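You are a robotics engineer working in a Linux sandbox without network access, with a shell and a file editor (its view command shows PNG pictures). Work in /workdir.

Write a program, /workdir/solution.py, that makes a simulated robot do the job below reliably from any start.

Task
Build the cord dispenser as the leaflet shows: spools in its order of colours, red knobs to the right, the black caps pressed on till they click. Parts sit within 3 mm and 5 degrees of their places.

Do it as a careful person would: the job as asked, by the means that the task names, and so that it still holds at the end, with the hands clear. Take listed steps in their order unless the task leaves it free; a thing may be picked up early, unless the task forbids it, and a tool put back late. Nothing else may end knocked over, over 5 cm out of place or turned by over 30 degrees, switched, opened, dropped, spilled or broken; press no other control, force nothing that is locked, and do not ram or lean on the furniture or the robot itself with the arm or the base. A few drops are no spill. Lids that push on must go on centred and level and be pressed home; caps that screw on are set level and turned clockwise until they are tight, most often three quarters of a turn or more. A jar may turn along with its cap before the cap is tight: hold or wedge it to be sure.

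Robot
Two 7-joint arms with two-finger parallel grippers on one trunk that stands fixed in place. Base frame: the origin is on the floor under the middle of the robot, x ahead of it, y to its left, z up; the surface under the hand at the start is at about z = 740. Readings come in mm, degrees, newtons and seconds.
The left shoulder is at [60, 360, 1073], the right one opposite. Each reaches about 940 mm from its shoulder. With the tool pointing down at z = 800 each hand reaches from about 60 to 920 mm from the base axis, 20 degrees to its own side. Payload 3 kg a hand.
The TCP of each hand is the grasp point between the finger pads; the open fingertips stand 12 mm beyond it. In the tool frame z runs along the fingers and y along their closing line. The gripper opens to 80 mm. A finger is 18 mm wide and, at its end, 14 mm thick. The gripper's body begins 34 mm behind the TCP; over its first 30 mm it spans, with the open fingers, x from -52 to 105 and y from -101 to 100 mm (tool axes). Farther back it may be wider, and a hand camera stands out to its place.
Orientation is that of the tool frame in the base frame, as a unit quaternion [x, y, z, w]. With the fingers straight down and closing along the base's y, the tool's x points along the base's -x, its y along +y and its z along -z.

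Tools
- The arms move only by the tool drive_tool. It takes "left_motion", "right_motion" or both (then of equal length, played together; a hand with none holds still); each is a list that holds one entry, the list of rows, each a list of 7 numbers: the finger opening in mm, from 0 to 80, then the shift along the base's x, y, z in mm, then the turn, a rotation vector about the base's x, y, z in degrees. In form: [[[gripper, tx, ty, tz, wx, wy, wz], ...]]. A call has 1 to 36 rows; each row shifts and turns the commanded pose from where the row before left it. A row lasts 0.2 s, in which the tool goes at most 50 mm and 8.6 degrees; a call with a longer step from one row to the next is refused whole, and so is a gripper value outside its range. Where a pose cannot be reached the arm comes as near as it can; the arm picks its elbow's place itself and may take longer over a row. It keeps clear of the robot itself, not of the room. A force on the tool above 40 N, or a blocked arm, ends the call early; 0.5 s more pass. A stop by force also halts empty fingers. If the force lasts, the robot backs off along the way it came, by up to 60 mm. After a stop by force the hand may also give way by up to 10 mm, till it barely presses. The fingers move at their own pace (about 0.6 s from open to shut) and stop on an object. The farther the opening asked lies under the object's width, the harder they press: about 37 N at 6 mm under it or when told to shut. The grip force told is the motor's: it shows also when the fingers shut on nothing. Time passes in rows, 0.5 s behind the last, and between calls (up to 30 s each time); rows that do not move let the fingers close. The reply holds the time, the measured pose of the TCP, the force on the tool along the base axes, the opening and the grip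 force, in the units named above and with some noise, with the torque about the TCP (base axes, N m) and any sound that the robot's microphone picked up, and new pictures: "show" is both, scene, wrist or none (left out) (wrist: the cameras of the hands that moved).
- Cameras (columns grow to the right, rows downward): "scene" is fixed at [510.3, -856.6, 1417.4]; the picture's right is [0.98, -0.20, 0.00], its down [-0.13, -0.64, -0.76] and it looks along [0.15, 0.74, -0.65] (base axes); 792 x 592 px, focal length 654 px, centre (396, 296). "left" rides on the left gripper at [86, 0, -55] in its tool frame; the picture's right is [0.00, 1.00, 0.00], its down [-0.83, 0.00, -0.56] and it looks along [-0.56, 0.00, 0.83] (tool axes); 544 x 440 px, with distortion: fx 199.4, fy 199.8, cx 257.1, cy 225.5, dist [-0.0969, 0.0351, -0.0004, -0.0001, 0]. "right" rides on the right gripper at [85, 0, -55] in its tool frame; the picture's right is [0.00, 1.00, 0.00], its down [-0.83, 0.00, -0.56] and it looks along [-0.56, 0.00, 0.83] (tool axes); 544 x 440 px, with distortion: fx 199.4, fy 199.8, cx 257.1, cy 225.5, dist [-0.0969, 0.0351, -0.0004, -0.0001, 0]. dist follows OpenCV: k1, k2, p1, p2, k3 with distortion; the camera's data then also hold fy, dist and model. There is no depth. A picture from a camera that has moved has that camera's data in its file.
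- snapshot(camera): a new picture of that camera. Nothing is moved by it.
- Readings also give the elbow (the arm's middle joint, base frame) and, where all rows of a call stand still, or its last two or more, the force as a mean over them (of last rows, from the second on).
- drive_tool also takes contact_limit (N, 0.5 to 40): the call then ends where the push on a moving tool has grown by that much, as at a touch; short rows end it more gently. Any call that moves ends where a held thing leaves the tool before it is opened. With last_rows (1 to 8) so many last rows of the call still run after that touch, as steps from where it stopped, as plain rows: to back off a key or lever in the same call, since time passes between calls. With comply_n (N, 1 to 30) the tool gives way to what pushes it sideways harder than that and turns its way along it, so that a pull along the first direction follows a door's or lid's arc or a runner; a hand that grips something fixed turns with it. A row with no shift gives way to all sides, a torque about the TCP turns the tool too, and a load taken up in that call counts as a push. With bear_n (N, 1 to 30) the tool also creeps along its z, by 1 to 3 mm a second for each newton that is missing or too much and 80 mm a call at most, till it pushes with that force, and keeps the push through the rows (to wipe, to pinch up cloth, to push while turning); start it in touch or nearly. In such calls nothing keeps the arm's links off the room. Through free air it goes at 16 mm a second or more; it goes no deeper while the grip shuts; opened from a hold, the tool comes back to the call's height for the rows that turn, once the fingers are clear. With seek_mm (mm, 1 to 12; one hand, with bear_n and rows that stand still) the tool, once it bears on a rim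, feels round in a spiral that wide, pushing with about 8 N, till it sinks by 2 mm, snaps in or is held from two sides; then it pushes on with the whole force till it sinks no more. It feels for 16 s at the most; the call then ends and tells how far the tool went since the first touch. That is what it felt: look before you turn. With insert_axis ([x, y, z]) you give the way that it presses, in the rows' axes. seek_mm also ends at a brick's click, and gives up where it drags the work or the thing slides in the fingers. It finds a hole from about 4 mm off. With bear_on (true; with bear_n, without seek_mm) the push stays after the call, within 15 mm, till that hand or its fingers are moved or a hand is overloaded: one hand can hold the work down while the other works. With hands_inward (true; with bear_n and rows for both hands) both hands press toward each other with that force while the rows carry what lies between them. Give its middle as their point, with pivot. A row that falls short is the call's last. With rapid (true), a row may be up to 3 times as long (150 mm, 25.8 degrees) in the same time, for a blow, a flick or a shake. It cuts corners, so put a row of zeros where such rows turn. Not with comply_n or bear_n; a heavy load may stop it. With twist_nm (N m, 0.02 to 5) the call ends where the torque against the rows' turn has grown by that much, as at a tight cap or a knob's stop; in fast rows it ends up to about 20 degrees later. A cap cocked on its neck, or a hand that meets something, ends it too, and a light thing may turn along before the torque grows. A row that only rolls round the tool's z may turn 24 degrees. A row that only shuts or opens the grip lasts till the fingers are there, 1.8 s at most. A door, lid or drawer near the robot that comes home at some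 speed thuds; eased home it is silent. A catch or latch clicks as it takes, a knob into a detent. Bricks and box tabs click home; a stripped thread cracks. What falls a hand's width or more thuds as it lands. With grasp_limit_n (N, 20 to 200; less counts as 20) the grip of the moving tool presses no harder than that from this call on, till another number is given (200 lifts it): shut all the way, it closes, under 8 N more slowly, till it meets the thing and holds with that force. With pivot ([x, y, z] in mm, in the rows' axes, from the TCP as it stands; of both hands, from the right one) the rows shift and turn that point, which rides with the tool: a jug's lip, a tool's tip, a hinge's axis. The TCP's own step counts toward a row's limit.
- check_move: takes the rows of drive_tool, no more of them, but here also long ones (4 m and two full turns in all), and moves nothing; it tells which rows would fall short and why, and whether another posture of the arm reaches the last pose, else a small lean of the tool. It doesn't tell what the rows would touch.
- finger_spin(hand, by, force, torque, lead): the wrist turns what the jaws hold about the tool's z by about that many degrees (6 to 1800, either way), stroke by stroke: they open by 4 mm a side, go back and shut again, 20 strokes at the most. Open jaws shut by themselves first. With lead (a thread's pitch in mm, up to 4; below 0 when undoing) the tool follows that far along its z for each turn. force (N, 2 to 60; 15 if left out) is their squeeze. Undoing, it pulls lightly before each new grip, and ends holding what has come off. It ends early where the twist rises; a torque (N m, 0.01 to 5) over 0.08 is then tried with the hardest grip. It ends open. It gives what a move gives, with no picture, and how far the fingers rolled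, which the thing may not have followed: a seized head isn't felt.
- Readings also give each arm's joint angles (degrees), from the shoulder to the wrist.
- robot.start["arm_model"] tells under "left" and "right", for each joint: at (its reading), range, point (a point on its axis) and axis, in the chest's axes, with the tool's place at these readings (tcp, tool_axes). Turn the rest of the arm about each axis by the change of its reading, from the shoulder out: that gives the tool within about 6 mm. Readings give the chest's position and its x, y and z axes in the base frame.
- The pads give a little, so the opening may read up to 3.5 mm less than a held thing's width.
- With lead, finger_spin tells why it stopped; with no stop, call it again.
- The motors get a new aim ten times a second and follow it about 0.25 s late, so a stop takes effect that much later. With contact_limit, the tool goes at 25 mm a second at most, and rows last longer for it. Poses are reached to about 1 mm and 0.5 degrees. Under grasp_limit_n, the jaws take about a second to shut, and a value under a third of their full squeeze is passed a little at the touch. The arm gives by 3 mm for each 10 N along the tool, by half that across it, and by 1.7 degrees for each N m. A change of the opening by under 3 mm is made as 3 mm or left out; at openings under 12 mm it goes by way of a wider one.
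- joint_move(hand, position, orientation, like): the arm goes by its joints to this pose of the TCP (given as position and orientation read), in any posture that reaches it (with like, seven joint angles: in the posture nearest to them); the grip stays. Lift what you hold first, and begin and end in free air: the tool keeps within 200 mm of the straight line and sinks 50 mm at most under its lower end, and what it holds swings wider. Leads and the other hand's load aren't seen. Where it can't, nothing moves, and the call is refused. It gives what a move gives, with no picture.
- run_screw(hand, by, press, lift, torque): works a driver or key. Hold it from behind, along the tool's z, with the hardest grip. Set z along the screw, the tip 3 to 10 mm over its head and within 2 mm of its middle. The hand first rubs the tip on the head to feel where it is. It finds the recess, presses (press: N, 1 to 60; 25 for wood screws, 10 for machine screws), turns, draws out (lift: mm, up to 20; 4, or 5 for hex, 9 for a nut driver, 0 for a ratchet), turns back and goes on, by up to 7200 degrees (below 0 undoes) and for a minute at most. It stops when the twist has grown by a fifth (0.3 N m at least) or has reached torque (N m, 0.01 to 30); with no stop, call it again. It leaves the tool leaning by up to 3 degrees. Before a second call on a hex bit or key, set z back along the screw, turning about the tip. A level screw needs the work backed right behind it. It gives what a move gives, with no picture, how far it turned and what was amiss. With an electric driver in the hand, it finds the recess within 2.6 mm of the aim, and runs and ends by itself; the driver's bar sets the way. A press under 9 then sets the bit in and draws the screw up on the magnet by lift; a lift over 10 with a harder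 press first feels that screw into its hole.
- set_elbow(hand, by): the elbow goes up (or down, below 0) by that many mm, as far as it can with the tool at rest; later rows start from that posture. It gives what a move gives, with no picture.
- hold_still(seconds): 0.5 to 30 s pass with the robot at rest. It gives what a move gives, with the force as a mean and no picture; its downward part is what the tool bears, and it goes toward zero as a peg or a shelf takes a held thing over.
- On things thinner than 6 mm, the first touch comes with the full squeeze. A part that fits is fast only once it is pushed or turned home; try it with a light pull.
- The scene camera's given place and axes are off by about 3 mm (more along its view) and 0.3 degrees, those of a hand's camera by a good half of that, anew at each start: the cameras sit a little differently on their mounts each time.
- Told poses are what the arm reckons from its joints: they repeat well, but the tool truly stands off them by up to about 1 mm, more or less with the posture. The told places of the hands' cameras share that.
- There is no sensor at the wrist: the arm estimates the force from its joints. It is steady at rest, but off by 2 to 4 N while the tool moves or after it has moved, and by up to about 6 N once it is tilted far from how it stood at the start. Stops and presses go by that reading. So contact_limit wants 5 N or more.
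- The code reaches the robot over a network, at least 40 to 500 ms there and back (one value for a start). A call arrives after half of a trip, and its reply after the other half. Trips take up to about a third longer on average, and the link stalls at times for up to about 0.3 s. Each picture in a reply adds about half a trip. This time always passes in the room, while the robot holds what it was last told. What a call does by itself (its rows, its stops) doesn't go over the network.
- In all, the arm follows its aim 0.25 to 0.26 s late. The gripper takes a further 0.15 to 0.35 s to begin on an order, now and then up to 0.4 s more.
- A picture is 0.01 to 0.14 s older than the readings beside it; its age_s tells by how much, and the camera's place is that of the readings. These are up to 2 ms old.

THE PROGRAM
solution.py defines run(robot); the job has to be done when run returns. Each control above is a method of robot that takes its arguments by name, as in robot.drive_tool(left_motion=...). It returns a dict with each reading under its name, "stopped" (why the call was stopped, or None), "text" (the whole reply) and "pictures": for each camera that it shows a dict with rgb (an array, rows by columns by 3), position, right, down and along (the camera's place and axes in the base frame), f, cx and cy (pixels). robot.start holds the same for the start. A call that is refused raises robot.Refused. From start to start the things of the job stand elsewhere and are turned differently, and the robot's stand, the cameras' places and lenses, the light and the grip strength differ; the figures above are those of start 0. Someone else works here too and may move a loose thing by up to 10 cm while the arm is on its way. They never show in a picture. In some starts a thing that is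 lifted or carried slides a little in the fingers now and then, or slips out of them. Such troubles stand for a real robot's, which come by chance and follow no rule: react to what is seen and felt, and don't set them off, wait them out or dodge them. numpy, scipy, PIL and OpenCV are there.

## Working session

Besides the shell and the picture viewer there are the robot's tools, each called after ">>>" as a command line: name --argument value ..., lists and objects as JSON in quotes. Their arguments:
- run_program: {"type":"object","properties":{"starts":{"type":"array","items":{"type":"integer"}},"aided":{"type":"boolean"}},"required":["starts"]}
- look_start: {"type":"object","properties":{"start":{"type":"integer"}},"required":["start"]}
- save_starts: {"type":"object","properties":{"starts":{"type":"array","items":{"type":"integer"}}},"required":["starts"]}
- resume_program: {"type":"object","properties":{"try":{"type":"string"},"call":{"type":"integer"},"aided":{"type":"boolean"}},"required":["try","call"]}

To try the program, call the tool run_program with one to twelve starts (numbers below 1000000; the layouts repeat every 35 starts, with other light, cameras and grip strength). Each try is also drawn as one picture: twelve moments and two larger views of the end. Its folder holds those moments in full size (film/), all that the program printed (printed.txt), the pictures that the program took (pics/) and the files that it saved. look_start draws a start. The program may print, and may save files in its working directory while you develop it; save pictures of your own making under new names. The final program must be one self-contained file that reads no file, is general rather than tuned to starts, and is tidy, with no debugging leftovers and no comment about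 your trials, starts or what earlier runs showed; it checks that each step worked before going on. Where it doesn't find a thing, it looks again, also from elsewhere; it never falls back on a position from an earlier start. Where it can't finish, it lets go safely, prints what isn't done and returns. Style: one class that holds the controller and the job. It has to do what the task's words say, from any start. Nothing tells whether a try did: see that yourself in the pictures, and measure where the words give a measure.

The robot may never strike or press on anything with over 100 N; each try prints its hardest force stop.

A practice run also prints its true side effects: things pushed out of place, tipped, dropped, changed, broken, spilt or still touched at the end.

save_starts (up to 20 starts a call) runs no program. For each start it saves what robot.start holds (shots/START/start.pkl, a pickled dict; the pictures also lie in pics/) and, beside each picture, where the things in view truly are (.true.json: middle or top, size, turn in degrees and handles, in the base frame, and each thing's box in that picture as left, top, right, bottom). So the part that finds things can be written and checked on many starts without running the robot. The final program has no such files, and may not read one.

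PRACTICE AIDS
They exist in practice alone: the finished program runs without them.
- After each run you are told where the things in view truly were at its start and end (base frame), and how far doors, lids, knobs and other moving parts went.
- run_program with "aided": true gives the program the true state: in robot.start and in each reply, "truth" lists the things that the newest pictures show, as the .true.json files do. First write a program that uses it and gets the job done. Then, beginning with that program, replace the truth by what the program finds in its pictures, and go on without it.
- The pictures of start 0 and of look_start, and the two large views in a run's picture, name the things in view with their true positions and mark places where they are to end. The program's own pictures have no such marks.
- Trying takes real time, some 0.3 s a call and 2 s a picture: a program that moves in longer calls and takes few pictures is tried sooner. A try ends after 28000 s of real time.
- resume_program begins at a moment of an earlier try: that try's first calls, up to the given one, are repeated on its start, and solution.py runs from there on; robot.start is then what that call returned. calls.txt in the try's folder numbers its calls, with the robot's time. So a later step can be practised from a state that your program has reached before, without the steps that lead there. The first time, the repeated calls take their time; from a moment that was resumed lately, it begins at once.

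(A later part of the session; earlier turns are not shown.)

```bash
cd /workdir; sed -n 1,420p dev/job.py
```

```text
from see import *

# --------------------------------------------------------------------- hands

SHOULDERS = {"left": np.array([60.0, 360.0, 1073.0]), "right": np.array([60.0, -360.0, 1073.0])}
PARKING = {"left": pose_at((520, 430, 1000)), "right": pose_at((520, -500, 1000))}
SIDES = {"left": -1, "right": 1}
UPPER_ARM, FOREARM, REACH = 327.0, 393.0, 704.0
FINGER_ROOM = 10.0


def other(hand):
    return HANDS[hand == "left"]


def stretch(hand, pose):
    """How far the arm has to stretch for this pose, to be compared with REACH."""
    up = axes_of(*pose[3:])[:, 2]
    wrist = pose[:3] + 207 * up - SHOULDERS[hand]
    return np.hypot(np.linalg.norm(np.cross(wrist, up)) - 88, wrist @ up)


def bearing(hand, place):
    way = place[:2] - SHOULDERS[hand][:2]
    return np.degrees(np.arctan2(way[1], way[0]))


def wrist_turn(hand, pose):
    """How far from the middle of its range the wrist stands in this pose."""
    axes = axes_of(*pose[3:])
    forearm = (unit((pose[:3] + 207 * axes[:, 2] - SHOULDERS[hand]) * [1, 1, 0]) - 0.55 * Z) @ axes
    return wrap(-np.degrees(np.arctan2(forearm[1], forearm[0])) - 45 * SIDES[hand])


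def wrist_flips(hand, pose):
    """Whether the fingers would point above the forearm's line, so that the wrist had to flip over."""
    up = axes_of(*pose[3:])[:, 2]
    wrist, span = pose[:3] + 207 * up, np.clip(stretch(hand, pose), 300, 715)
    slope = (np.arccos((FOREARM ** 2 + span ** 2 - UPPER_ARM ** 2) / (2 * FOREARM * span))
             - np.arcsin(unit(wrist - SHOULDERS[hand])[2]))
    _, aside, below = up @ axes_of(bearing(hand, wrist), -np.degrees(slope) - 12)
    return below < 0.15 - 0.45 * abs(aside)


def reaches(hand, pose):
    return stretch(hand, pose) < REACH and abs(wrist_turn(hand, pose)) < 150 and not wrist_flips(hand, pose)


def unwound(hand, start, pose):
    """The pose, its heading counted so that the turn from start keeps the wrist within its range."""
    heading = start[3] + bearing(hand, pose) - bearing(hand, start) + wrist_turn(hand, pose) - wrist_turn(hand, start)
    return np.r_[pose[:3], heading + wrap(pose[3] - heading), pose[4:]]


def hand_shape(opening):
    """Palm, camera, back, wrist and fingers."""
    shape = [((0, 0, 74), (28, 103, 42)), ((-68, 0, 80), (43, 18, 35)), ((40, 0, 80), (14, 20, 34)), ((0, 0, 185), (52, 52, 70))]
    for side in (-1, 1):
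        shape += [((0, side * (opening / 2 + 7), -2), (9.3, 7.5, 10.3)), ((0, side * (opening / 2 + 15), 21), (9.3, 12, 13))]
    return shape


def way_out(pose):
    """The way nearest to straight up along which open fingers can leave what they stand round."""
    closing = axes_of(*pose[3:])[:, 1]
    return unit(Z - closing * closing[2])


# ----------------------------------------------------------------------- job

SPOOL_PITCH = 45.9
SPOOL_LENGTH = 44.6
AXIS_HEIGHT = 13.9
CHEEK_FACE = SLOT_X + CHEEK_HALF[1]
KNOB_X = CHEEK_FACE + 1.8 + 9
CAP_DEPTH = 10.0
CLICK = 4.0
TRIES = 8
HOLDERS = [pose_at((x, 55, 33.2), 90) for x in (-40, 40)]
SPOOL_BOARD_SHAPE = [((0, 0, -4), (*SPOOL_BOARD_HALF + 3, 4))]
ROD_BOARD_SHAPE = [((0, 0, -4), (*ROD_BOARD_HALF + 3, 4)), *(((*holder[:2], 9), (12, 58, 9)) for holder in HOLDERS)]
VERGES = [((200, 680, 0), (400, 200, 40)), ((200, -695, -20), (400, 200, 20))]
LEAFLET_SHAPE = [((30, 0, 150), (30, 185, 150))]
PLINTH_SHAPE = [((0, 0, -PLINTH_HEIGHT / 2), (*PLINTH_HALF, PLINTH_HEIGHT / 2))]

# Search patterns, sideways and up. A rod's tip is apt to droop before the first hole, and to ride up before the last.
AROUND = np.array([(0, 0), (0, 1), (0, -1), (1, 0), (-1, 0), (1, 1), (-1, -1), (-1, 1), (1, -1), (0, 2), (0, -2)])
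FIRST_HOLE_SWINGS = 0.8 * np.array([(0, 0), (0, 1), (0, 2), (0, -1), (1, 0), (-1, 0), (0, 3), (1, 1), (-1, 1), (0, 4), (0, 5)])
LAST_HOLE_SWINGS = 0.5 * np.array([(0, -1), (0, -4), (2, -3), (-2, -3), (0, -8), (2, -6), (-2, -6), (0, 2), (4, -2), (-4, -2)])


class Setback(Exception):
    """Something did not go as it should; the step can be tried again."""


def new_part(name, kind, colour=None):
    """seat is where it belongs and local where it is, both in the plinth's frame; local is None while it is elsewhere."""
    return Record(name=name, kind=kind, colour=colour, pose=None, lost=True, rough=True, seat=None, goal=None, local=None,
                  untouched=True, cradle=None, bad_grasps=[], clicked=False, last_push=5.5)


def holds(hand, part, poses, grip, roll=9.0):
    """All ways for the hand, gripping the part so and rolled by less than roll, to reach it at these poses."""
    frames = axes_of(*poses[0][3:]) @ part.kind.turns @ axes_of(*grip[3:])
    for turn in part.kind.turns[(np.abs(frames[:, 2, 1]) < np.sin(np.radians(roll))) & (frames[:, 2, 2] > 0.33)]:
        way = [pose_from(pose[:3] + axes @ grip[:3], axes @ axes_of(*grip[3:]))
               for pose in poses for axes in [axes_of(*pose[3:]) @ turn]]
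        if all(reaches(hand, hold) for hold in way):
            yield way


def best_hold(hand, part, poses, grip, opening, obstacles, coming=None, roll=9.0):
    """The cost and the hand's pose, at the first of these poses of the part, of the best hold that is free at them all."""
    def failures(hold):
        return sum(distance(hold, bad) < 8 and angle_between(hold, bad) < 25 for bad in part.bad_grasps)

    def cost(way):
        hold = way[0]
        turn = 0 if coming is None else abs(unwound(hand, coming, hold)[3] - coming[3])
        return abs(hold[4]) / 2 + abs(hold[5]) + abs(wrist_turn(hand, hold)) / 25 + turn / 15 + 30 * failures(hold)

    for way in sorted(holds(hand, part, poses, grip, roll), key=cost):
        if failures(way[0]) < 2 and not any(overlap(boxes_at(hold, hand_shape(opening)), obstacles) for hold in way):
            return cost(way), way[0]
    return None


def settled(part, rest):
    """Where a part comes to lie that is let go at this pose: one that is aslant tips down."""
    if not 10 < abs(rest[4]) < 80:
        return rest
    height, pitch, roll = part.kind.rests[0]
    return pose_at((*rest[:2], TABLE + height), rest[3], pitch, roll)


class Assembler:
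    """Builds the cord dispenser."""

    def __init__(self, robot):
        self.robot, self.reading = robot, robot.start
        self.aim = {hand: np.zeros(6) for hand in HANDS}
        self.opening = {hand: 80.0 for hand in HANDS}
        self.gains, self.mount, self.calibrated = {}, {}, set()
        self.table = self.spool_board = self.rod_board = self.plinth = self.leaflet = self.load = None
        self.plinth_seen_by, self.clicks = None, 0
        self.cheeks = [new_part(f"the {side} cheek", CHEEK) for side in ("right", "left")]
        self.spools = {colour: new_part(f"the {colour} spool", SPOOL, colour) for colour in TINTS}
        self.rods = [new_part(f"the {rank} rod", ROD, "red") for rank in ("first", "second")]
        self.caps = [new_part(f"the {rank} cap", CAP, "black") for rank in ("first", "second")]
        self.parts = [*self.cheeks, *self.spools.values(), *self.rods, *self.caps]
        for cheek, side in zip(self.cheeks, (1, -1)):
            cheek.seat = pose_at((side * SLOT_X, 0, 13.7), 90)
        for hand in HANDS:
            self.aim[hand] = self.measured(hand)
            self.find_mount(hand)

    # ------------------------------------------------------------- the steps

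    def build(self):
        steps = [("find the parts", self.find_parts), ("read the leaflet", self.read_order),
                 ("set the right cheek", self.set_cheek, self.cheeks[0]), ("bring the plinth within reach", self.bring_plinth),
                 ("set the left cheek", self.set_cheek, self.cheeks[1]),
                 *[("lay the back row of spools", self.lay_row, 1), ("lay the front row of spools", self.lay_row, -1)],
                 *((f"thread {rod.name}", self.set_rod, rod) for rod in self.rods),
                 *((f"press on {cap.name}", self.set_cap, cap, rod) for cap, rod in zip(self.caps, self.rods)),
                 *((f"centre {rod.name}", self.centre_rod, rod) for rod in self.rods),
                 ("check the cheeks and the spools", self.finish)]
        for number, (name, step, *arguments) in enumerate(steps):
            trouble = self.persist(step, *arguments)
            if trouble:
                print(f"Could not {name}: {trouble}. Not done: " + "; ".join(step[0] for step in steps[number:]) + ".")
                break
        else:
            print("The cord dispenser is built.")
        self.recover()
        for hand in HANDS:
            with suppress(Setback):
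                self.park(hand)

    def persist(self, step, *arguments):
        """Tries a step until it works, clearing the hands after each failure. Gives what kept it from working, or None."""
        for _ in range(TRIES):
            try:
                step(*arguments)
                return None
            except Exception as error:
                trouble = error
                self.recover()
        return trouble

    def recover(self):
        """Sets down what is still held, and lifts the hands clear."""
        with suppress(Setback):
            if self.load:
                self.set_down(self.load.origin)
        for hand in HANDS:
            with suppress(Setback):
                if self.load and self.load.hand == hand:
                    self.drive_on(hand, -80 * Z, feel=8)
                    self.lose()
                if self.opening[hand] == 0 and self.reading[hand + "_grip_width"] > 4:
                    self.grip(hand, self.reading[hand + "_grip_width"] + FINGER_ROOM)
                self.drive_on(hand, max(880 - self.aim[hand][2], 0) * Z, speed=12)
        self.plinth_seen_by = None

    def find_parts(self):
        for attempt in range(3):
            views = self.survey(attempt)
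            for part in self.parts:
                if part.lost:
                    self.place_roughly(part, views)
            if not any(part.lost for part in self.parts):
                break

    def read_order(self):
        for ahead, aside in ((720, -90), (680, 0), (740, -170), (640, -90), (700, 90)):
            found = read_leaflet(self.look_from("right", pose_at((ahead, self.plinth[1] + aside, 915), 0, 28)))
            if found:
                break
        else:
            raise Setback("the leaflet's picture from above is not to be seen")
        rows, panel = found
        self.leaflet = compose(self.table, pose_at((365, panel + 115 - self.table[1], 0), 0, -30))
        for colours, row in zip(rows, (1, -1)):
            for colour, column in zip(colours, (-1, 0, 1)):
                self.spools[colour].seat = pose_at((column * SPOOL_PITCH, row * ROW_Y, 14.5))
        self.move_plinth(self.plinth)

    def set_cheek(self, cheek):
        if cheek.local is not None and self.cheek_stands(cheek, self.see_plinth("right", again=True)):
            return
        self.see_plinth("right")
        hand = self.fetch(cheek, ("right", "left"), [cheek.seat])
        self.arrive(hand, lambda: shifted(self.holding_at(cheek.goal), 45 * Z))
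        self.ease_in(hand, self.holding_at(cheek.goal))
        self.let_go(cheek.goal, cheek.seat)
        if not self.cheek_stands(cheek, self.see_plinth("right", again=True)):
            raise Setback("the cheek does not stand in its slot")

    def ease_in(self, hand, seated):
        """Lowers a cheek into its slot, trying further along if it stays on the rim."""
        for along in (0, -1.5, 1.5, -3, 3):
            target = shifted(seated, along * axes_of(seated[3])[:, 0])
            self.settle(hand, shifted(target, 19 * Z), speed=8)
            self.move(hand, shifted(target, 9 * Z), speed=2, rest=1)
            if self.wiggle_down(hand, target, 11):
                home = self.measured(hand)
                home[2] = seated[2] - 3.5
                return self.move(hand, home, speed=3, rest=2)
        raise Setback("the cheek does not go into the slot")

    def wiggle_down(self, hand, target, height):
        """Leads the pressing hand round in small circles until it has sunk to this height above the target."""
        for radius in (1.0, 1.5, 2.0):
            if self.measured(hand)[2] < target[2] + height:
                break
            centre = shifted(self.aim[hand], (target - self.measured(hand))[:3] * [0.5, 0.5, 0])
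            self.move(hand, *(centre + radius * np.array([np.cos(a), np.sin(a), 0, 0.4 * np.sin(2 * a), 0, 0])
                              for a in np.arange(8) * np.pi / 4), centre, rest=1)
        return self.measured(hand)[2] < target[2] + height

    def bring_plinth(self):
        """Slides the plinth to where the left hand reaches all its places."""
        for _ in range(3):
            site = self.plinth_site()
            if self.strain(self.plinth) < self.strain(site) + 5 and abs(self.plinth[3] - site[3]) < 5:
                return
            self.slide_plinth(site)

    def slide_plinth(self, site):
        """Takes the plinth by its right cheek and slides it toward the site."""
        cheek = self.cheeks[0]
        self.see_plinth("right")
        plan = self.plan(cheek, [], ("right",), tight=True)
        if not plan:
            return
        self.arrive("right", lambda: shifted(compose(cheek.pose, relative(plan.start, plan.pose)), 55 * Z))
        if distance(cheek.pose, plan.start) > 2:
            return
        self.close_on(cheek, plan)
        grip = relative(self.plinth, shifted(self.aim["right"], -4 * Z))
        site = shifted(site, 4 * unit(site[:3] - self.plinth[:3]))
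        count = int(distance(site, self.plinth) / 15 + abs(site[3] - self.plinth[3]) / 5) + 1
        try:
            self.move("right", *(compose(self.plinth + (site - self.plinth) * k / count, grip) for k in range(count + 1)),
                      speed=8, spin=2, rest=2)
        finally:
            self.move_plinth(pose_at((*compose(self.measured("right"), inverse(grip))[:2], PLINTH_TOP), site[3]))
            self.plinth_seen_by = None
        self.open_and_leave("right", plan.grasp.width)
        if any(rod.local is not None for rod in self.rods):
            self.see_plinth("right")
        else:
            self.set_cheek(cheek)

    def lay_row(self, row):
        """Lays the spools of a row, first those at the cheeks; each look at the plinth checks those that lie there."""
        spools = [spool for spool in self.spools.values() if spool.seat[1] * row > 0]
        for _ in range(8):
            self.see_plinth(self.plinth_seen_by or "left")
            waiting = [spool for spool in spools
                       if spool.local is None or abs(spool.local[0] - spool.seat[0]) > 2.8 and not self.has_rod(spool)]
            if not waiting:
                return
            waiting = [spool for spool in waiting if spool.seat[0]] or waiting
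            self.set_spool(min(waiting, key=lambda spool: (spool.local is None, spool.lost or stretch("left", pose_at(spool.pose[:3])))))
        raise Setback("the spools do not stay in their places")

    def set_spool(self, spool):
        """Lowers the spool where its row has room, and slides it up to the cheek or the neighbour."""
        def laid(x):
            return self.holding_at(compose(self.plinth, pose_at((x, *spool.seat[1:3]))))

        self.bring_plinth()
        self.see_plinth("left")
        hand = self.fetch(spool, ("left", "right"), [spool.seat])
        self.arrive(hand, lambda: shifted(laid(self.room_for(spool)[0]), 50 * Z))
        entry, place = self.room_for(spool)
        for along in (0, -1.2, 1.2, -2.4, 2.4):
            target = laid(entry + along)
            self.settle(hand, shifted(target, 35 * Z), speed=8)
            if self.move(hand, shifted(target, 23 * Z), speed=2, feel=6):
                self.move(hand, target, feel=8, rest=2)
            sunk = self.measured(hand)[2] - target[2]
            if sunk < 12:
                break
        else:
            self.drive_on(hand, 20 * Z, speed=8)
            mates = [mate for mate in self.row_mates(spool) if not self.has_rod(mate)]
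            if mates:
                min(mates, key=lambda mate: abs(mate.local[0] - spool.seat[0]) - abs(mate.seat[0] - spool.seat[0])).local = None
            raise Setback("the spool does not go down into its place")
        if entry != place:
            self.move(hand, shifted(laid(place), max(sunk, 0) * Z), speed=2, rest=1)
        local = pose_at((place, *spool.seat[1:3]))
        self.let_go(compose(self.plinth, local), local)
        self.see_plinth(hand, again=True)

    def row_mates(self, spool):
        return [mate for mate in self.spools.values() if mate is not spool and mate.local is not None and mate.seat[1] == spool.seat[1]]

    def has_rod(self, spool):
        return any(rod.local is not None and rod.seat[1] == spool.seat[1] for rod in self.rods)

    def room_for(self, spool):
        """Where along its row to lower the spool, and where to leave it."""
        x, wall = spool.seat[0], SLOT_X - CHEEK_HALF[1] + SPOOL_LENGTH / 2
        walls = np.array([-wall, wall, *(mate.local[0] for mate in self.row_mates(spool))])
        low, high = walls[walls < x].max() + SPOOL_LENGTH, walls[walls > x].min() - SPOOL_LENGTH
        if high - low < 10:
            return (low + high) / 2, (low + high) / 2
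        side = 1 if x - low < high - x else -1
        place = np.clip((low if side > 0 else high) + 0.3 * side, x - 1, x + 1)
        return place + 3.5 * side, place

    def set_rod(self, rod):
        self.bring_plinth()
        if rod.seat is None:
            self.choose_row(rod)
        if rod.lost or not self.threaded(rod):
            for row in (1, -1):
                self.lay_row(row)
            self.see_plinth("right")
            self.locate(rod)
        if not self.threaded(rod):
            outside = shifted(rod.seat, (ROD_TIP + 28) * X)
            self.fetch(rod, ("right",), [rod.seat, outside], located=True)
            self.line_up(rod, outside)
            self.thread(rod, outside[0])
        self.centre_rod(rod, 3.0)

    def line_up(self, rod, outside):
        """Brings the held rod before its hole. Whether it has tipped is seen behind the plinth, against the plain table."""
        def ready(shift=0 * Z):
            return shifted(self.holding_at(compose(self.plinth, outside)), shift)

        self.travel("right", ready(30 * Z))
        self.back_plinth(rod)
        for _ in range(3):
            behind = self.slide_in(self.look_from("right", ready((110 - outside[1]) * X + 16 * Z)))
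            self.load.held = behind[0]
            before = self.slide_in(self.travel("right", ready(), together=True, show=True))
            if distance(point_on(before[0], ROD_TIP * X), point_on(behind[0], ROD_TIP * X)) < 2.5:
                break
        else:
            self.load.held = best_of([behind, before])[0]
        self.correct("right", ready())

    def choose_row(self, rod):
        """Gives the rod a free row into which the hand can lead it without meeting the other rod."""
        taken = [mate.seat[1] for mate in self.rods if mate.seat is not None]
        seats = [pose_at((KNOB_X, y, AXIS_HEIGHT), 180) for y in (ROW_Y, -ROW_Y) if y not in taken]
        lying = [mate.pose for mate in self.rods if mate is not rod and not mate.lost and mate.local is None]
        rod.seat = max(seats, key=lambda seat: min(
            (abs(point_in(pose, point_on(self.plinth, seat[:3] + ROD_TIP * X))[1]) for pose in lying), default=0))
        self.move_plinth(self.plinth)

    def back_plinth(self, rod):
        """Puts the left fingers against the left cheek, above the rod's hole, so that a push does not shift the plinth."""
        place = (-CHEEK_FACE - 0.3, rod.seat[1], AXIS_HEIGHT + 18)
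        above = shifted(self.finger_at("left", place, 14), 45 * Z)
        if not self.plinth_stays(self.travel("left", above, together=True, opening=0, show=True)):
            self.see_plinth("left", again=True)
        self.put_finger("left", place)

    def thread(self, rod, start):
        """Leads the held rod from start to its seat. Where its tip meets a cheek, it is swung about in search of the hole."""
        def rod_at(x, pivot=SLOT_X, swing=(0, 0)):
            swung = pose_at((pivot, rod.seat[1], AXIS_HEIGHT + 0.7), 180 + swing[0], swing[1])
            return self.holding_at(compose(self.plinth, compose(swung, pose_at((pivot - x) * X))), self.aim["right"])

        def knob_x():
            return point_in(self.plinth, compose(self.measured("right"), self.load.held)[:3])[0]

        def feel_in(end, pivot, swings):
            for number, swing in enumerate(swings):
                if number:
                    x = min(knob_x() + 5, start)
                    self.move("right", rod_at(x, pivot, swings[number - 1]), rod_at(x, pivot, swing), speed=3, rest=1)
                backing = self.measured("left")
```

```bash
cd /workdir; sed -n 420,830p dev/job.py
```

```text
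                backing = self.measured("left")
                if self.move("right", rod_at(end, pivot, swing), feel=9, rest=2):
                    return swing
                yielded = (self.measured("left") - backing)[:3] @ axes_of(*self.plinth[3:])
                self.move_plinth(compose(self.plinth, pose_at(yielded * X)))
                if knob_x() < end + 3:
                    return swing
            raise Setback("the rod does not go through")

        touching = CHEEK_FACE + ROD_TIP
        try:
            if start > touching - 14:
                swing = feel_in(touching - 14, touching, FIRST_HOLE_SWINGS)
                self.load.held = compose(self.load.held, pose_at((0, 0, 0), *-swing))
            feel_in(KNOB_X, SLOT_X, LAST_HOLE_SWINGS)
        except Setback:
            if self.load:
                self.move("right", rod_at(knob_x()), rod_at(KNOB_X + ROD_TIP + 15), speed=4)
            raise
        self.let_go(rod.goal, rod.seat)

    def centre_rod(self, rod, leeway=1.2):
        """Sees that the rod is in its holes, and slides it along until its knob stands where it should."""
        for _ in range(4):
            view = self.see_plinth("right", again=True)[0]
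            if rod.local is None or self.find_along([self.screened(view, rod)], rod, button_outline, redness) < 0.6:
                self.locate(rod)
                if not self.threaded(rod):
                    rod.local = None
                    raise Setback("the rod is not in its holes")
                self.put_along(rod, point_in(self.plinth, rod.pose[:3])[0])
            excess = rod.local[0] - KNOB_X
            if abs(excess) < leeway:
                return
            if excess > 6:
                plan = self.plan(rod, [rod.goal], ("right",))
                if not plan:
                    raise Setback("the knob cannot be gripped")
                self.back_plinth(rod)
                self.close_on(rod, plan, together=True)
                self.take(rod, plan)
                self.thread(rod, KNOB_X + excess)
            else:
                self.nudge(rod, ("right",))
            leeway += 0.3
        raise Setback("the rod does not stay in its place")

    def nudge(self, part, hands):
        """Slides a rod, or a spool on its rod, the last millimetres to its seat."""
        plan = self.plan(part, [], hands, tight=True)
        if not plan:
            raise Setback(f"no way to grip {part.name}")
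        self.close_on(part, plan)
        self.settle(plan.hand, shifted(self.measured(plan.hand), (part.goal - part.pose)[:3]), speed=1)
        self.open_and_leave(plan.hand, plan.grasp.width)
        self.put_along(part, part.seat[0])

    def finish(self):
        """Presses down a cheek that has ridden up, and moves back a spool that has been pushed along."""
        for leeway in (1.3, 1.6, 1.9, 2.2, 2.6):
            views = self.see_plinth("left", again=True)
            errors = [self.cheek_error(cheek, views) for cheek in self.cheeks]
            risen = [(cheek, error) for cheek, error in zip(self.cheeks, errors)
                     if error is not None and max(error[2], abs(error[4])) > leeway]
            astray = [spool for spool in self.spools.values() if abs(spool.local[0] - spool.seat[0]) > max(leeway, 2)]
            if risen:
                self.press_down(*risen[0])
            elif astray:
                self.nudge(max(astray, key=lambda spool: abs(spool.local[0] - spool.seat[0])), ("left",))
            else:
                return
        raise Setback("a cheek or a spool does not stay in its place")

    def press_down(self, cheek, error):
        hand = HANDS[cheek.seat[0] > 0]
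        top = point_on(cheek.goal, (np.clip(8 * error[4], -20, 20), 0, CHEEK_HALF[2] + 12))
        above = pose_at(top + 15 * Z, self.plinth[3] + 180 * (hand == "right"))
        self.travel(hand, above, opening=0, rest=2)
        self.correct(hand, above, 1.0)
        self.drive_on(hand, -20 * Z, speed=2, feel=14, rest=2)
        self.drive_on(hand, 30 * Z, speed=10)

    def set_cap(self, cap, rod):
        """Slips the cap on and presses it home between the fingers of both hands, so that the cheeks bear nothing."""
        cap.seat = pose_at((KNOB_X - ROD_TIP + CAP_DEPTH - 9, *rod.seat[1:3]))
        behind_knob, behind_cap = rod.seat[:3] + (9 + CLICK / 2) * X, cap.seat[:3] - (9 + CLICK / 2) * X
        if cap.clicked:
            return
        self.bring_plinth()
        self.see_plinth("left", again=True)
        if cap.local is None:
            self.fetch(cap, ("left",), [shifted(cap.seat, -2 * X), shifted(cap.seat, -20 * X)])
            self.arrive("left", lambda: shifted(self.holding_at(compose(self.plinth, shifted(cap.seat, -40 * X))), 35 * Z))
            self.put_finger("right", behind_knob)
            self.slip_on(cap)
            if not cap.clicked:
                self.put_finger("left", behind_cap)
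        else:
            self.put_finger("left", behind_cap - CLICK * X)
            self.put_finger("right", behind_knob)
            self.drive_on("left", CLICK * axes_of(*self.plinth[3:])[:, 0], speed=2, rest=1)
        self.press_home(cap)

    def finger_at(self, hand, place, gap=0.0):
        """The hand's pose at which the flat side of its shut fingers stands so far outside this place of the plinth's frame."""
        return compose(self.plinth, pose_at(np.add(place, ((9.2 + gap) * SIDES[hand], 0, 4))))

    def put_finger(self, hand, place):
        self.travel(hand, self.finger_at(hand, place, 12), together=True, opening=0)
        self.settle(hand, self.finger_at(hand, place, 5), speed=2.5)
        self.move(hand, self.finger_at(hand, place), speed=2.5, rest=1)

    def span(self, left):
        """How far along the plinth this point of the left hand is from the side of the right fingers."""
        points = point_on(self.measured("right"), (-9, 0, -4)), point_on(self.measured("left"), left)
        return np.subtract(*point_in(self.plinth, points))[0]

    def squeeze(self, cap, line, step):
        """Brings each hand so much nearer to the other, keeping them to their line, and tells whether they were stopped."""
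        axis, clicks = axes_of(*self.plinth[3:])[:, 0], self.clicks
        drifts = {hand: (line[hand] - self.measured(hand))[:3] for hand in HANDS}
        common = sum(drifts.values()) @ axis / 2
        try:
            return self.move_both({
                hand: shifted(self.aim[hand], 0.8 * (drift + (common - drift @ axis) * axis) - step * SIDES[hand] * axis)
                for hand, drift in drifts.items()}, speed=15, rest=2)
        finally:
            cap.clicked |= self.clicks > clicks

    def push(self):
        return max(abs(self.reading[hand + "_force"] @ axes_of(*self.plinth[3:])[:, 0]) for hand in HANDS)

    def slip_on(self, cap):
        """Slides the held cap over the rod's tip, as far as it readily goes, while the right fingers back the knob."""
        backing = self.measured("right")
        for step in AROUND:
            before, on = (self.holding_at(compose(self.plinth, shifted(cap.seat, [x, *2.2 * step])), self.aim["left"])
                          for x in (-16, 0))
            self.settle("left", before, speed=8)
            self.move("left", on, feel=9, rest=2)
            if self.span(self.load.held[:3]) < ROD_TIP + 18 - CAP_DEPTH + CLICK + 1:
                line = {"left": on, "right": backing}
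                for _ in range(4):
                    if self.squeeze(cap, line, 2.5) or cap.clicked or self.push() > 11:
                        break
                self.move_both({hand: self.measured(hand) for hand in HANDS}, speed=3, rest=1)
                return self.let_go(cap.goal, cap.seat)
            self.drive_on("left", before[:3] - on[:3], speed=4)
        raise Setback("the cap does not go over the rod's tip")

    def press_home(self, cap):
        """Presses cap and knob toward each other, a little harder each time, until the cap clicks. One that droops is lifted."""
        axis, line = axes_of(*self.plinth[3:])[:, 0], {hand: self.measured(hand) for hand in HANDS}
        length, lifts = ROD_TIP + 9 + 18 - CAP_DEPTH, 0
        missing = stopped = False
        for _ in range(18):
            if cap.clicked or missing or stopped:
                break
            stopped = self.squeeze(cap, line, 2.5 if self.push() < 29 else cap.last_push)
            excess = self.span((9, 0, -4)) - length
            missing = excess < -6
            if excess > 3 and self.push() > 5 and lifts < 4:
                line["left"], lifts = shifted(line["left"], Z), lifts + 1
        self.move_both({hand: shifted(line[hand], 8 * SIDES[hand] * axis) for hand in HANDS}, speed=4, rest=1)
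        self.move_both({hand: shifted(self.aim[hand], 70 * Z) for hand in HANDS}, speed=20)
        self.plinth_seen_by = None
        if not cap.clicked:
            cap.last_push = min(cap.last_push + 2.5, 13)
            if missing:
                cap.local, cap.lost = None, True
            raise Setback("the cap has not clicked")

    # ------------------------------------------------------ where things are

    def survey(self, attempt=0):
        """Looks over the whole table, each attempt from other places, and finds its edge, the boards and the plinth."""
        ahead, aside, heading = ((700, 0, 0), (660, 60, 15), (730, -60, -15))[attempt % 3]
        views = []
        for hand, y in (("right", -430), ("left", 130), ("right", -140)):
            views.append(self.look_from(hand, pose_at((ahead, y + aside, 970), heading, -12)))
        headings = np.arange(-150.0, -29.0, 2)
        rod_board = find_rectangles(views, ROD_BOARD_HALF, warmth, (BOARD_TOP, TABLE), headings)[0][0]
        boards = find_rectangles(views, SPOOL_BOARD_HALF, warmth, (BOARD_TOP, TABLE), headings, 12)
        spool_board = max(boards, key=lambda found: found[1] - (distance(found[0], rod_board) < 170))[0]
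        if self.table is None:
            edge = find_table_edge(views)
            self.table = compose(edge, pose_at(point_in(edge, (rod_board + spool_board)[:3] / 2) * Y))
        for old, new, kinds in ((self.rod_board, rod_board, (ROD, CHEEK)), (self.spool_board, spool_board, (SPOOL, CAP))):
            for part in self.parts:
                if part.kind in kinds and part.cradle is not None and distance(old, new) > 6:
                    part.cradle = None
        self.rod_board, self.spool_board = rod_board, spool_board
        self.seek_plinth(views)
        for part in self.standing():
            if part.local is None and (part.untouched or part.kind is not CHEEK):
                if all(distance(pose, part.pose) > 15 for pose in self.sightings(part, views)):
                    part.lost = True
        for part in self.parts:
            if part.lost and part.pose is not None and (part.untouched or part.kind is not CHEEK):
                self.place_roughly(part, views)
        return views

    def seek_plinth(self, views):
        pose, _ = find_rectangles(views, PLINTH_HALF, darkness, (PLINTH_TOP, TABLE + 2), np.arange(-150.0, -29.0, 2))[0]
        if self.plinth is None or distance(pose, self.plinth) > 14 or abs(pose[3] - self.plinth[3]) > 6:
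            self.move_plinth(pose)
            self.plinth_seen_by = None

    def move_plinth(self, pose):
        self.plinth = pose
        for part in self.parts:
            if part.seat is not None:
                part.goal = compose(pose, part.seat)
            if part.local is not None:
                part.pose = compose(pose, part.local)

    def see_plinth(self, hand, again=False):
        """Measures the plinth, and the spools on it, with this hand's camera. The first time, it measures the camera too."""
        if self.plinth_seen_by == hand and not again:
            return None
        first = hand not in self.calibrated and not self.load
        spread = [5, 5, 1, 3] + ([3, 3, 3, 0.25, 0.25, 0.25] if first else [0] * 6)
        slots = [np.sign(cheek.seat[0]) for cheek in self.cheeks if cheek.local is None]

        def model(numbers, view):
            outline = plinth_outline(pose_at(numbers[:3], numbers[3]), mounted(view, numbers[4:]), slots)
            return np.vstack([outline, pad_outline(view)]) if first else outline

        for attempt in range(6):
            if attempt > 2:
                self.survey(attempt)
            views = [self.screened(self.look_at(hand, self.plinth[:3], self.plinth[3] + 90 + SIDES[hand] * turn, 200 + 12 * attempt))
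                     for turn in ((90, 45, 0) if first else (65, 0))]
            for offsets, turns in (((0,), (0,)), ((0, -11, 11), (0, -5, 5)), ((0, -11, 11, -22, 22), (0, -5, 5))):
                fits = (fit(views, model, np.r_[self.plinth[:2] + (x, y), PLINTH_TOP, self.plinth[3] + turn, self.mount[hand]], spread)
                        for x, y, turn in product(offsets, offsets, turns))
                numbers, score = best_of((numbers, score * (abs(numbers[2] - PLINTH_TOP) < 4)) for numbers, score in fits)
                if score > 0.7:
                    break
            if score < 0.55:
                self.seek_plinth([mounted(views[-1], self.mount[hand])])
                continue
            sure = score > 0.7 or score > 0.62 and distance(numbers, self.plinth) < 8
            self.move_plinth(pose_at(numbers[:3], numbers[3]))
            if sure or attempt > 2:
                self.mount[hand], self.plinth_seen_by = numbers[4:], hand
                self.calibrated |= {hand} if first else set()
                views = [mounted(view, self.mount[hand]) for view in views]
                self.check_spools(views)
                return views
        raise Setback("the plinth is not to be found")

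    def plinth_stays(self, view):
        slots = [np.sign(cheek.seat[0]) for cheek in self.cheeks if cheek.local is None]
        pose, score = fit([self.screened(view)], lambda pose, view: plinth_outline(pose, view, slots), self.plinth, [3, 3, 0, 2, 0, 0],
                          widths=(5, 3, 2))
        shift = np.cross((pose - self.plinth)[:3], unit(self.plinth[:3] - view.eye))
        return score > 0.55 and np.linalg.norm(shift) < 1.8 and abs(pose[3] - self.plinth[3]) < 1.2

    def check_spools(self, views):
        """Sees whether the spools that were laid are still there, and where along their rows."""
        for spool in self.spools.values():
            if spool.local is None:
                continue
            shares = [coverage(self.screened(view, spool), spool.colour, spool.pose, 12, 13.9) for view in views]
            clear = [view for view, share in zip(views, shares) if share is not None]
            if clear and max(share or 0 for share in shares) < 0.3 and not self.has_rod(spool):
                spool.local, spool.lost = None, True
            elif clear:
                self.find_along(clear, spool, spool_outline, lambda view: chroma(view, spool.colour))

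    def find_along(self, views, part, outline, channel):
        """Measures where along its row a spool or a knob lies, and tells how well that fits."""
        starts = [shifted(part.local, along * X) for along in (0, -5, 5)] + [part.seat] * int(distance(part.local, part.seat) > 3)
        local, score = best_of(fit(views, lambda local, view: outline(compose(self.plinth, local), view), start,
                                   [4, 0.3, 0.3, 0, 0, 0], channel, swell=0.6) for start in starts)
        if score > 0.4 and not (part.kind is SPOOL and self.has_rod(part) and distance(local, part.seat) > 6):
            self.put_along(part, local[0])
        return score

    def put_along(self, part, x):
        part.local = np.r_[x, part.seat[1:]]
        part.pose, part.lost = compose(self.plinth, part.local), False

    def cheek_error(self, cheek, views):
        """The cheek's pose as seen from its goal; None if it is not near there."""
        pose, score = fit([self.screened(view, cheek) for view in views], cheek_outline, cheek.goal, [1.5, 1.5, 3, 1, 3, 0],
                          widths=(5, 3, 2))
        return relative(cheek.goal, pose) if score > 0.4 else None

    def cheek_stands(self, cheek, views):
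        error = self.cheek_error(cheek, views)
        if error is not None and np.abs(error[:5]).max() < 2.2:
            return True
        cheek.local, cheek.lost = None, error is None
        cheek.pose = cheek.goal if error is None else compose(cheek.goal, error)
        return False

    def threaded(self, rod):
        return on_line(rod, rod.pose[:3])

    def strain(self, site):
        """By how much the arms would have to overreach if the plinth stood here."""
        return max(stretch("left", compose(site, pose_at((SPOOL_PITCH, ROW_Y, 20)))) - REACH + 8,
                   stretch("right", compose(site, pose_at((-SLOT_X, 0, 25), 90, 8))) - REACH + 8, 0)

    def plinth_sites(self, cost):
        """The places, square to the table's edge, to which the plinth can be slid, in the order of their cost."""
        sites = [pose_at((*point_on(self.table, (x, y, 0))[:2], PLINTH_TOP), self.table[3] - 90)
                 for x in np.arange(PLINTH_HALF[1] + 14, 280, 6) for y in np.arange(-180, 180, 6)]
        others = self.obstacles(lambda part: part.local is not None, table=False, plinth=False)
        for site in sorted(sites, key=cost):
            if not any(overlap(boxes_at(self.plinth + (site - self.plinth) * share, PLINTH_SHAPE, margin), others)
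                       for share, margin in ((1, 13), (0.75, 5), (0.5, 3), (0.25, 0))):
                yield site

    def plinth_site(self):
        """The nearest place at which the plinth is best reached."""
        return next(self.plinth_sites(lambda site: self.strain(site) + 0.03 * distance(site, self.plinth)), self.plinth)

    def lookalikes(self, part):
        """The poses of known parts that might be taken for this one: those of its colour, and for a cap the spools' shadows."""
        return [mate.pose for mate in self.standing(part) if mate.colour == part.colour or part.kind is CAP and mate.kind is SPOOL]

    def sightings(self, part, views):
        """The poses at which these views suggest the part, the likeliest first."""
        known = self.lookalikes(part)
        if part.kind is CHEEK:
            found = [(compose(self.rod_board, holder), 0.3) for holder in HOLDERS]
            if part.lost and part.pose is not None:
                found += [(pose, 0.95 - score) for view in views
                          for pose, score in seek_cheeks([view], known, cheeks_by_holes(view), 2.5, 5) if score > 0.62]
        else:
            found = [(pose_at(place), abs(np.log(width / part.kind.blob)) + 0.15 * np.linalg.norm(unit(view.eye - place)[:2]))
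                     for view in views for place, width in find_blobs(view, part.colour, TABLE + 24)
                     if 0.6 < width / part.kind.blob < 1.35 and 0 < point_in(self.table, place)[0] < 400]
        last = self.spool_board if part.pose is None and part.kind in (SPOOL, CAP) else part.pose
        poses = []
        for pose, _ in sorted(found, key=lambda item: item[1] + (0 if last is None else distance(item[0], last) / 600)):
            if all(distance(pose, taken) > 24 for taken in known + poses):
                poses.append(pose)
        return poses

    def place_roughly(self, part, views):
        best = 0.3
        for guess in self.sightings(part, views)[:4]:
            pose, score = guess, 1.0
            if part.kind is not CHEEK:
                view = min(views, key=lambda view: distance(view.eye, guess) + 999 * ~in_sight(view, guess[:3]))
                pose, score = part.kind.measure([view], part, guess)
            if score > best:
                part.pose, part.lost, part.rough, best = pose, False, True, score
            if best > 0.7:
                break

    def locate(self, part):
        """Measures the part from close by: where it was last seen, else wherever a survey suggests it."""
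        for attempt in range(4):
            guesses = self.sightings(part, self.survey(attempt - 1))[:3] if attempt else [part.pose] * (part.pose is not None)
            for guess in guesses:
                pose = self.examine(part, guess)
                if pose is not None:
                    moved = not attempt and not part.lost and distance(pose, part.pose) > 15
                    part.pose, part.lost, part.rough = pose, False, False
                    while overlap(boxes_at(pose, part.kind.shape, 4), boxes_at(self.leaflet, LEAFLET_SHAPE)):
                        self.leaflet = shifted(self.leaflet, 2 * X)
                    if not moved:
                        return
                    break
            else:
                part.local, part.lost = None, True
        raise Setback(f"{part.name} is not to be found")

    def examine(self, part, guess):
        """The part's pose as measured from two sides; None if it is not near the guess."""
        usual = "left" if part.kind in (SPOOL, CAP) else "right"
        hand = min(HANDS, key=lambda hand: max(stretch(hand, pose_at(guess[:3])), REACH + 40) + 30 * (hand != usual))

        def look(turn, back=0):
            gap = 170 if part.kind in (CHEEK, ROD) else 140
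            return self.screened(self.look_at(hand, guess[:3], bearing(hand, guess) + turn * SIDES[hand], gap + back), part)

        if part.kind is CHEEK:
            for back in (50, 0, 0) if part.lost else (0, 0):
                pose, score = measure_cheek([look(0, back), look(70, back)], guess, self.lookalikes(part))
                if score > 0.6 and distance(pose, guess) < 50 and not back:
                    return pose
                if score > 0.45:
                    guess = pose
                elif not back:
                    break
            return None
        for _ in range(3):
            view = look(0)
            place = self.unclaimed_blob(view, part, guess)
            if place is None:
                return None
            near, guess = distance(place, guess) < 25, pose_at(place, *guess[3:])
            if near:
                break
        for turn in (70, -60):
            pose, score = part.kind.measure([view, look(turn)], part, guess)
            if score > 0.42 and TABLE < pose[2] < TABLE + 90:
                return self.facing_bore(hand, pose) if part.kind is CAP else pose
        return None

    def unclaimed_blob(self, view, part, guess):
        known = self.lookalikes(part)
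        places = [place for place, width in find_blobs(view, part.colour, guess[2])
                  if 0.6 < width / part.kind.blob < 1.35 and distance(place, guess) < 160 and point_in(self.table, place)[0] > 0
                  and all(np.linalg.norm(np.cross(pose[:3] - place, unit(place - view.eye))) > 15 for pose in known)]
```

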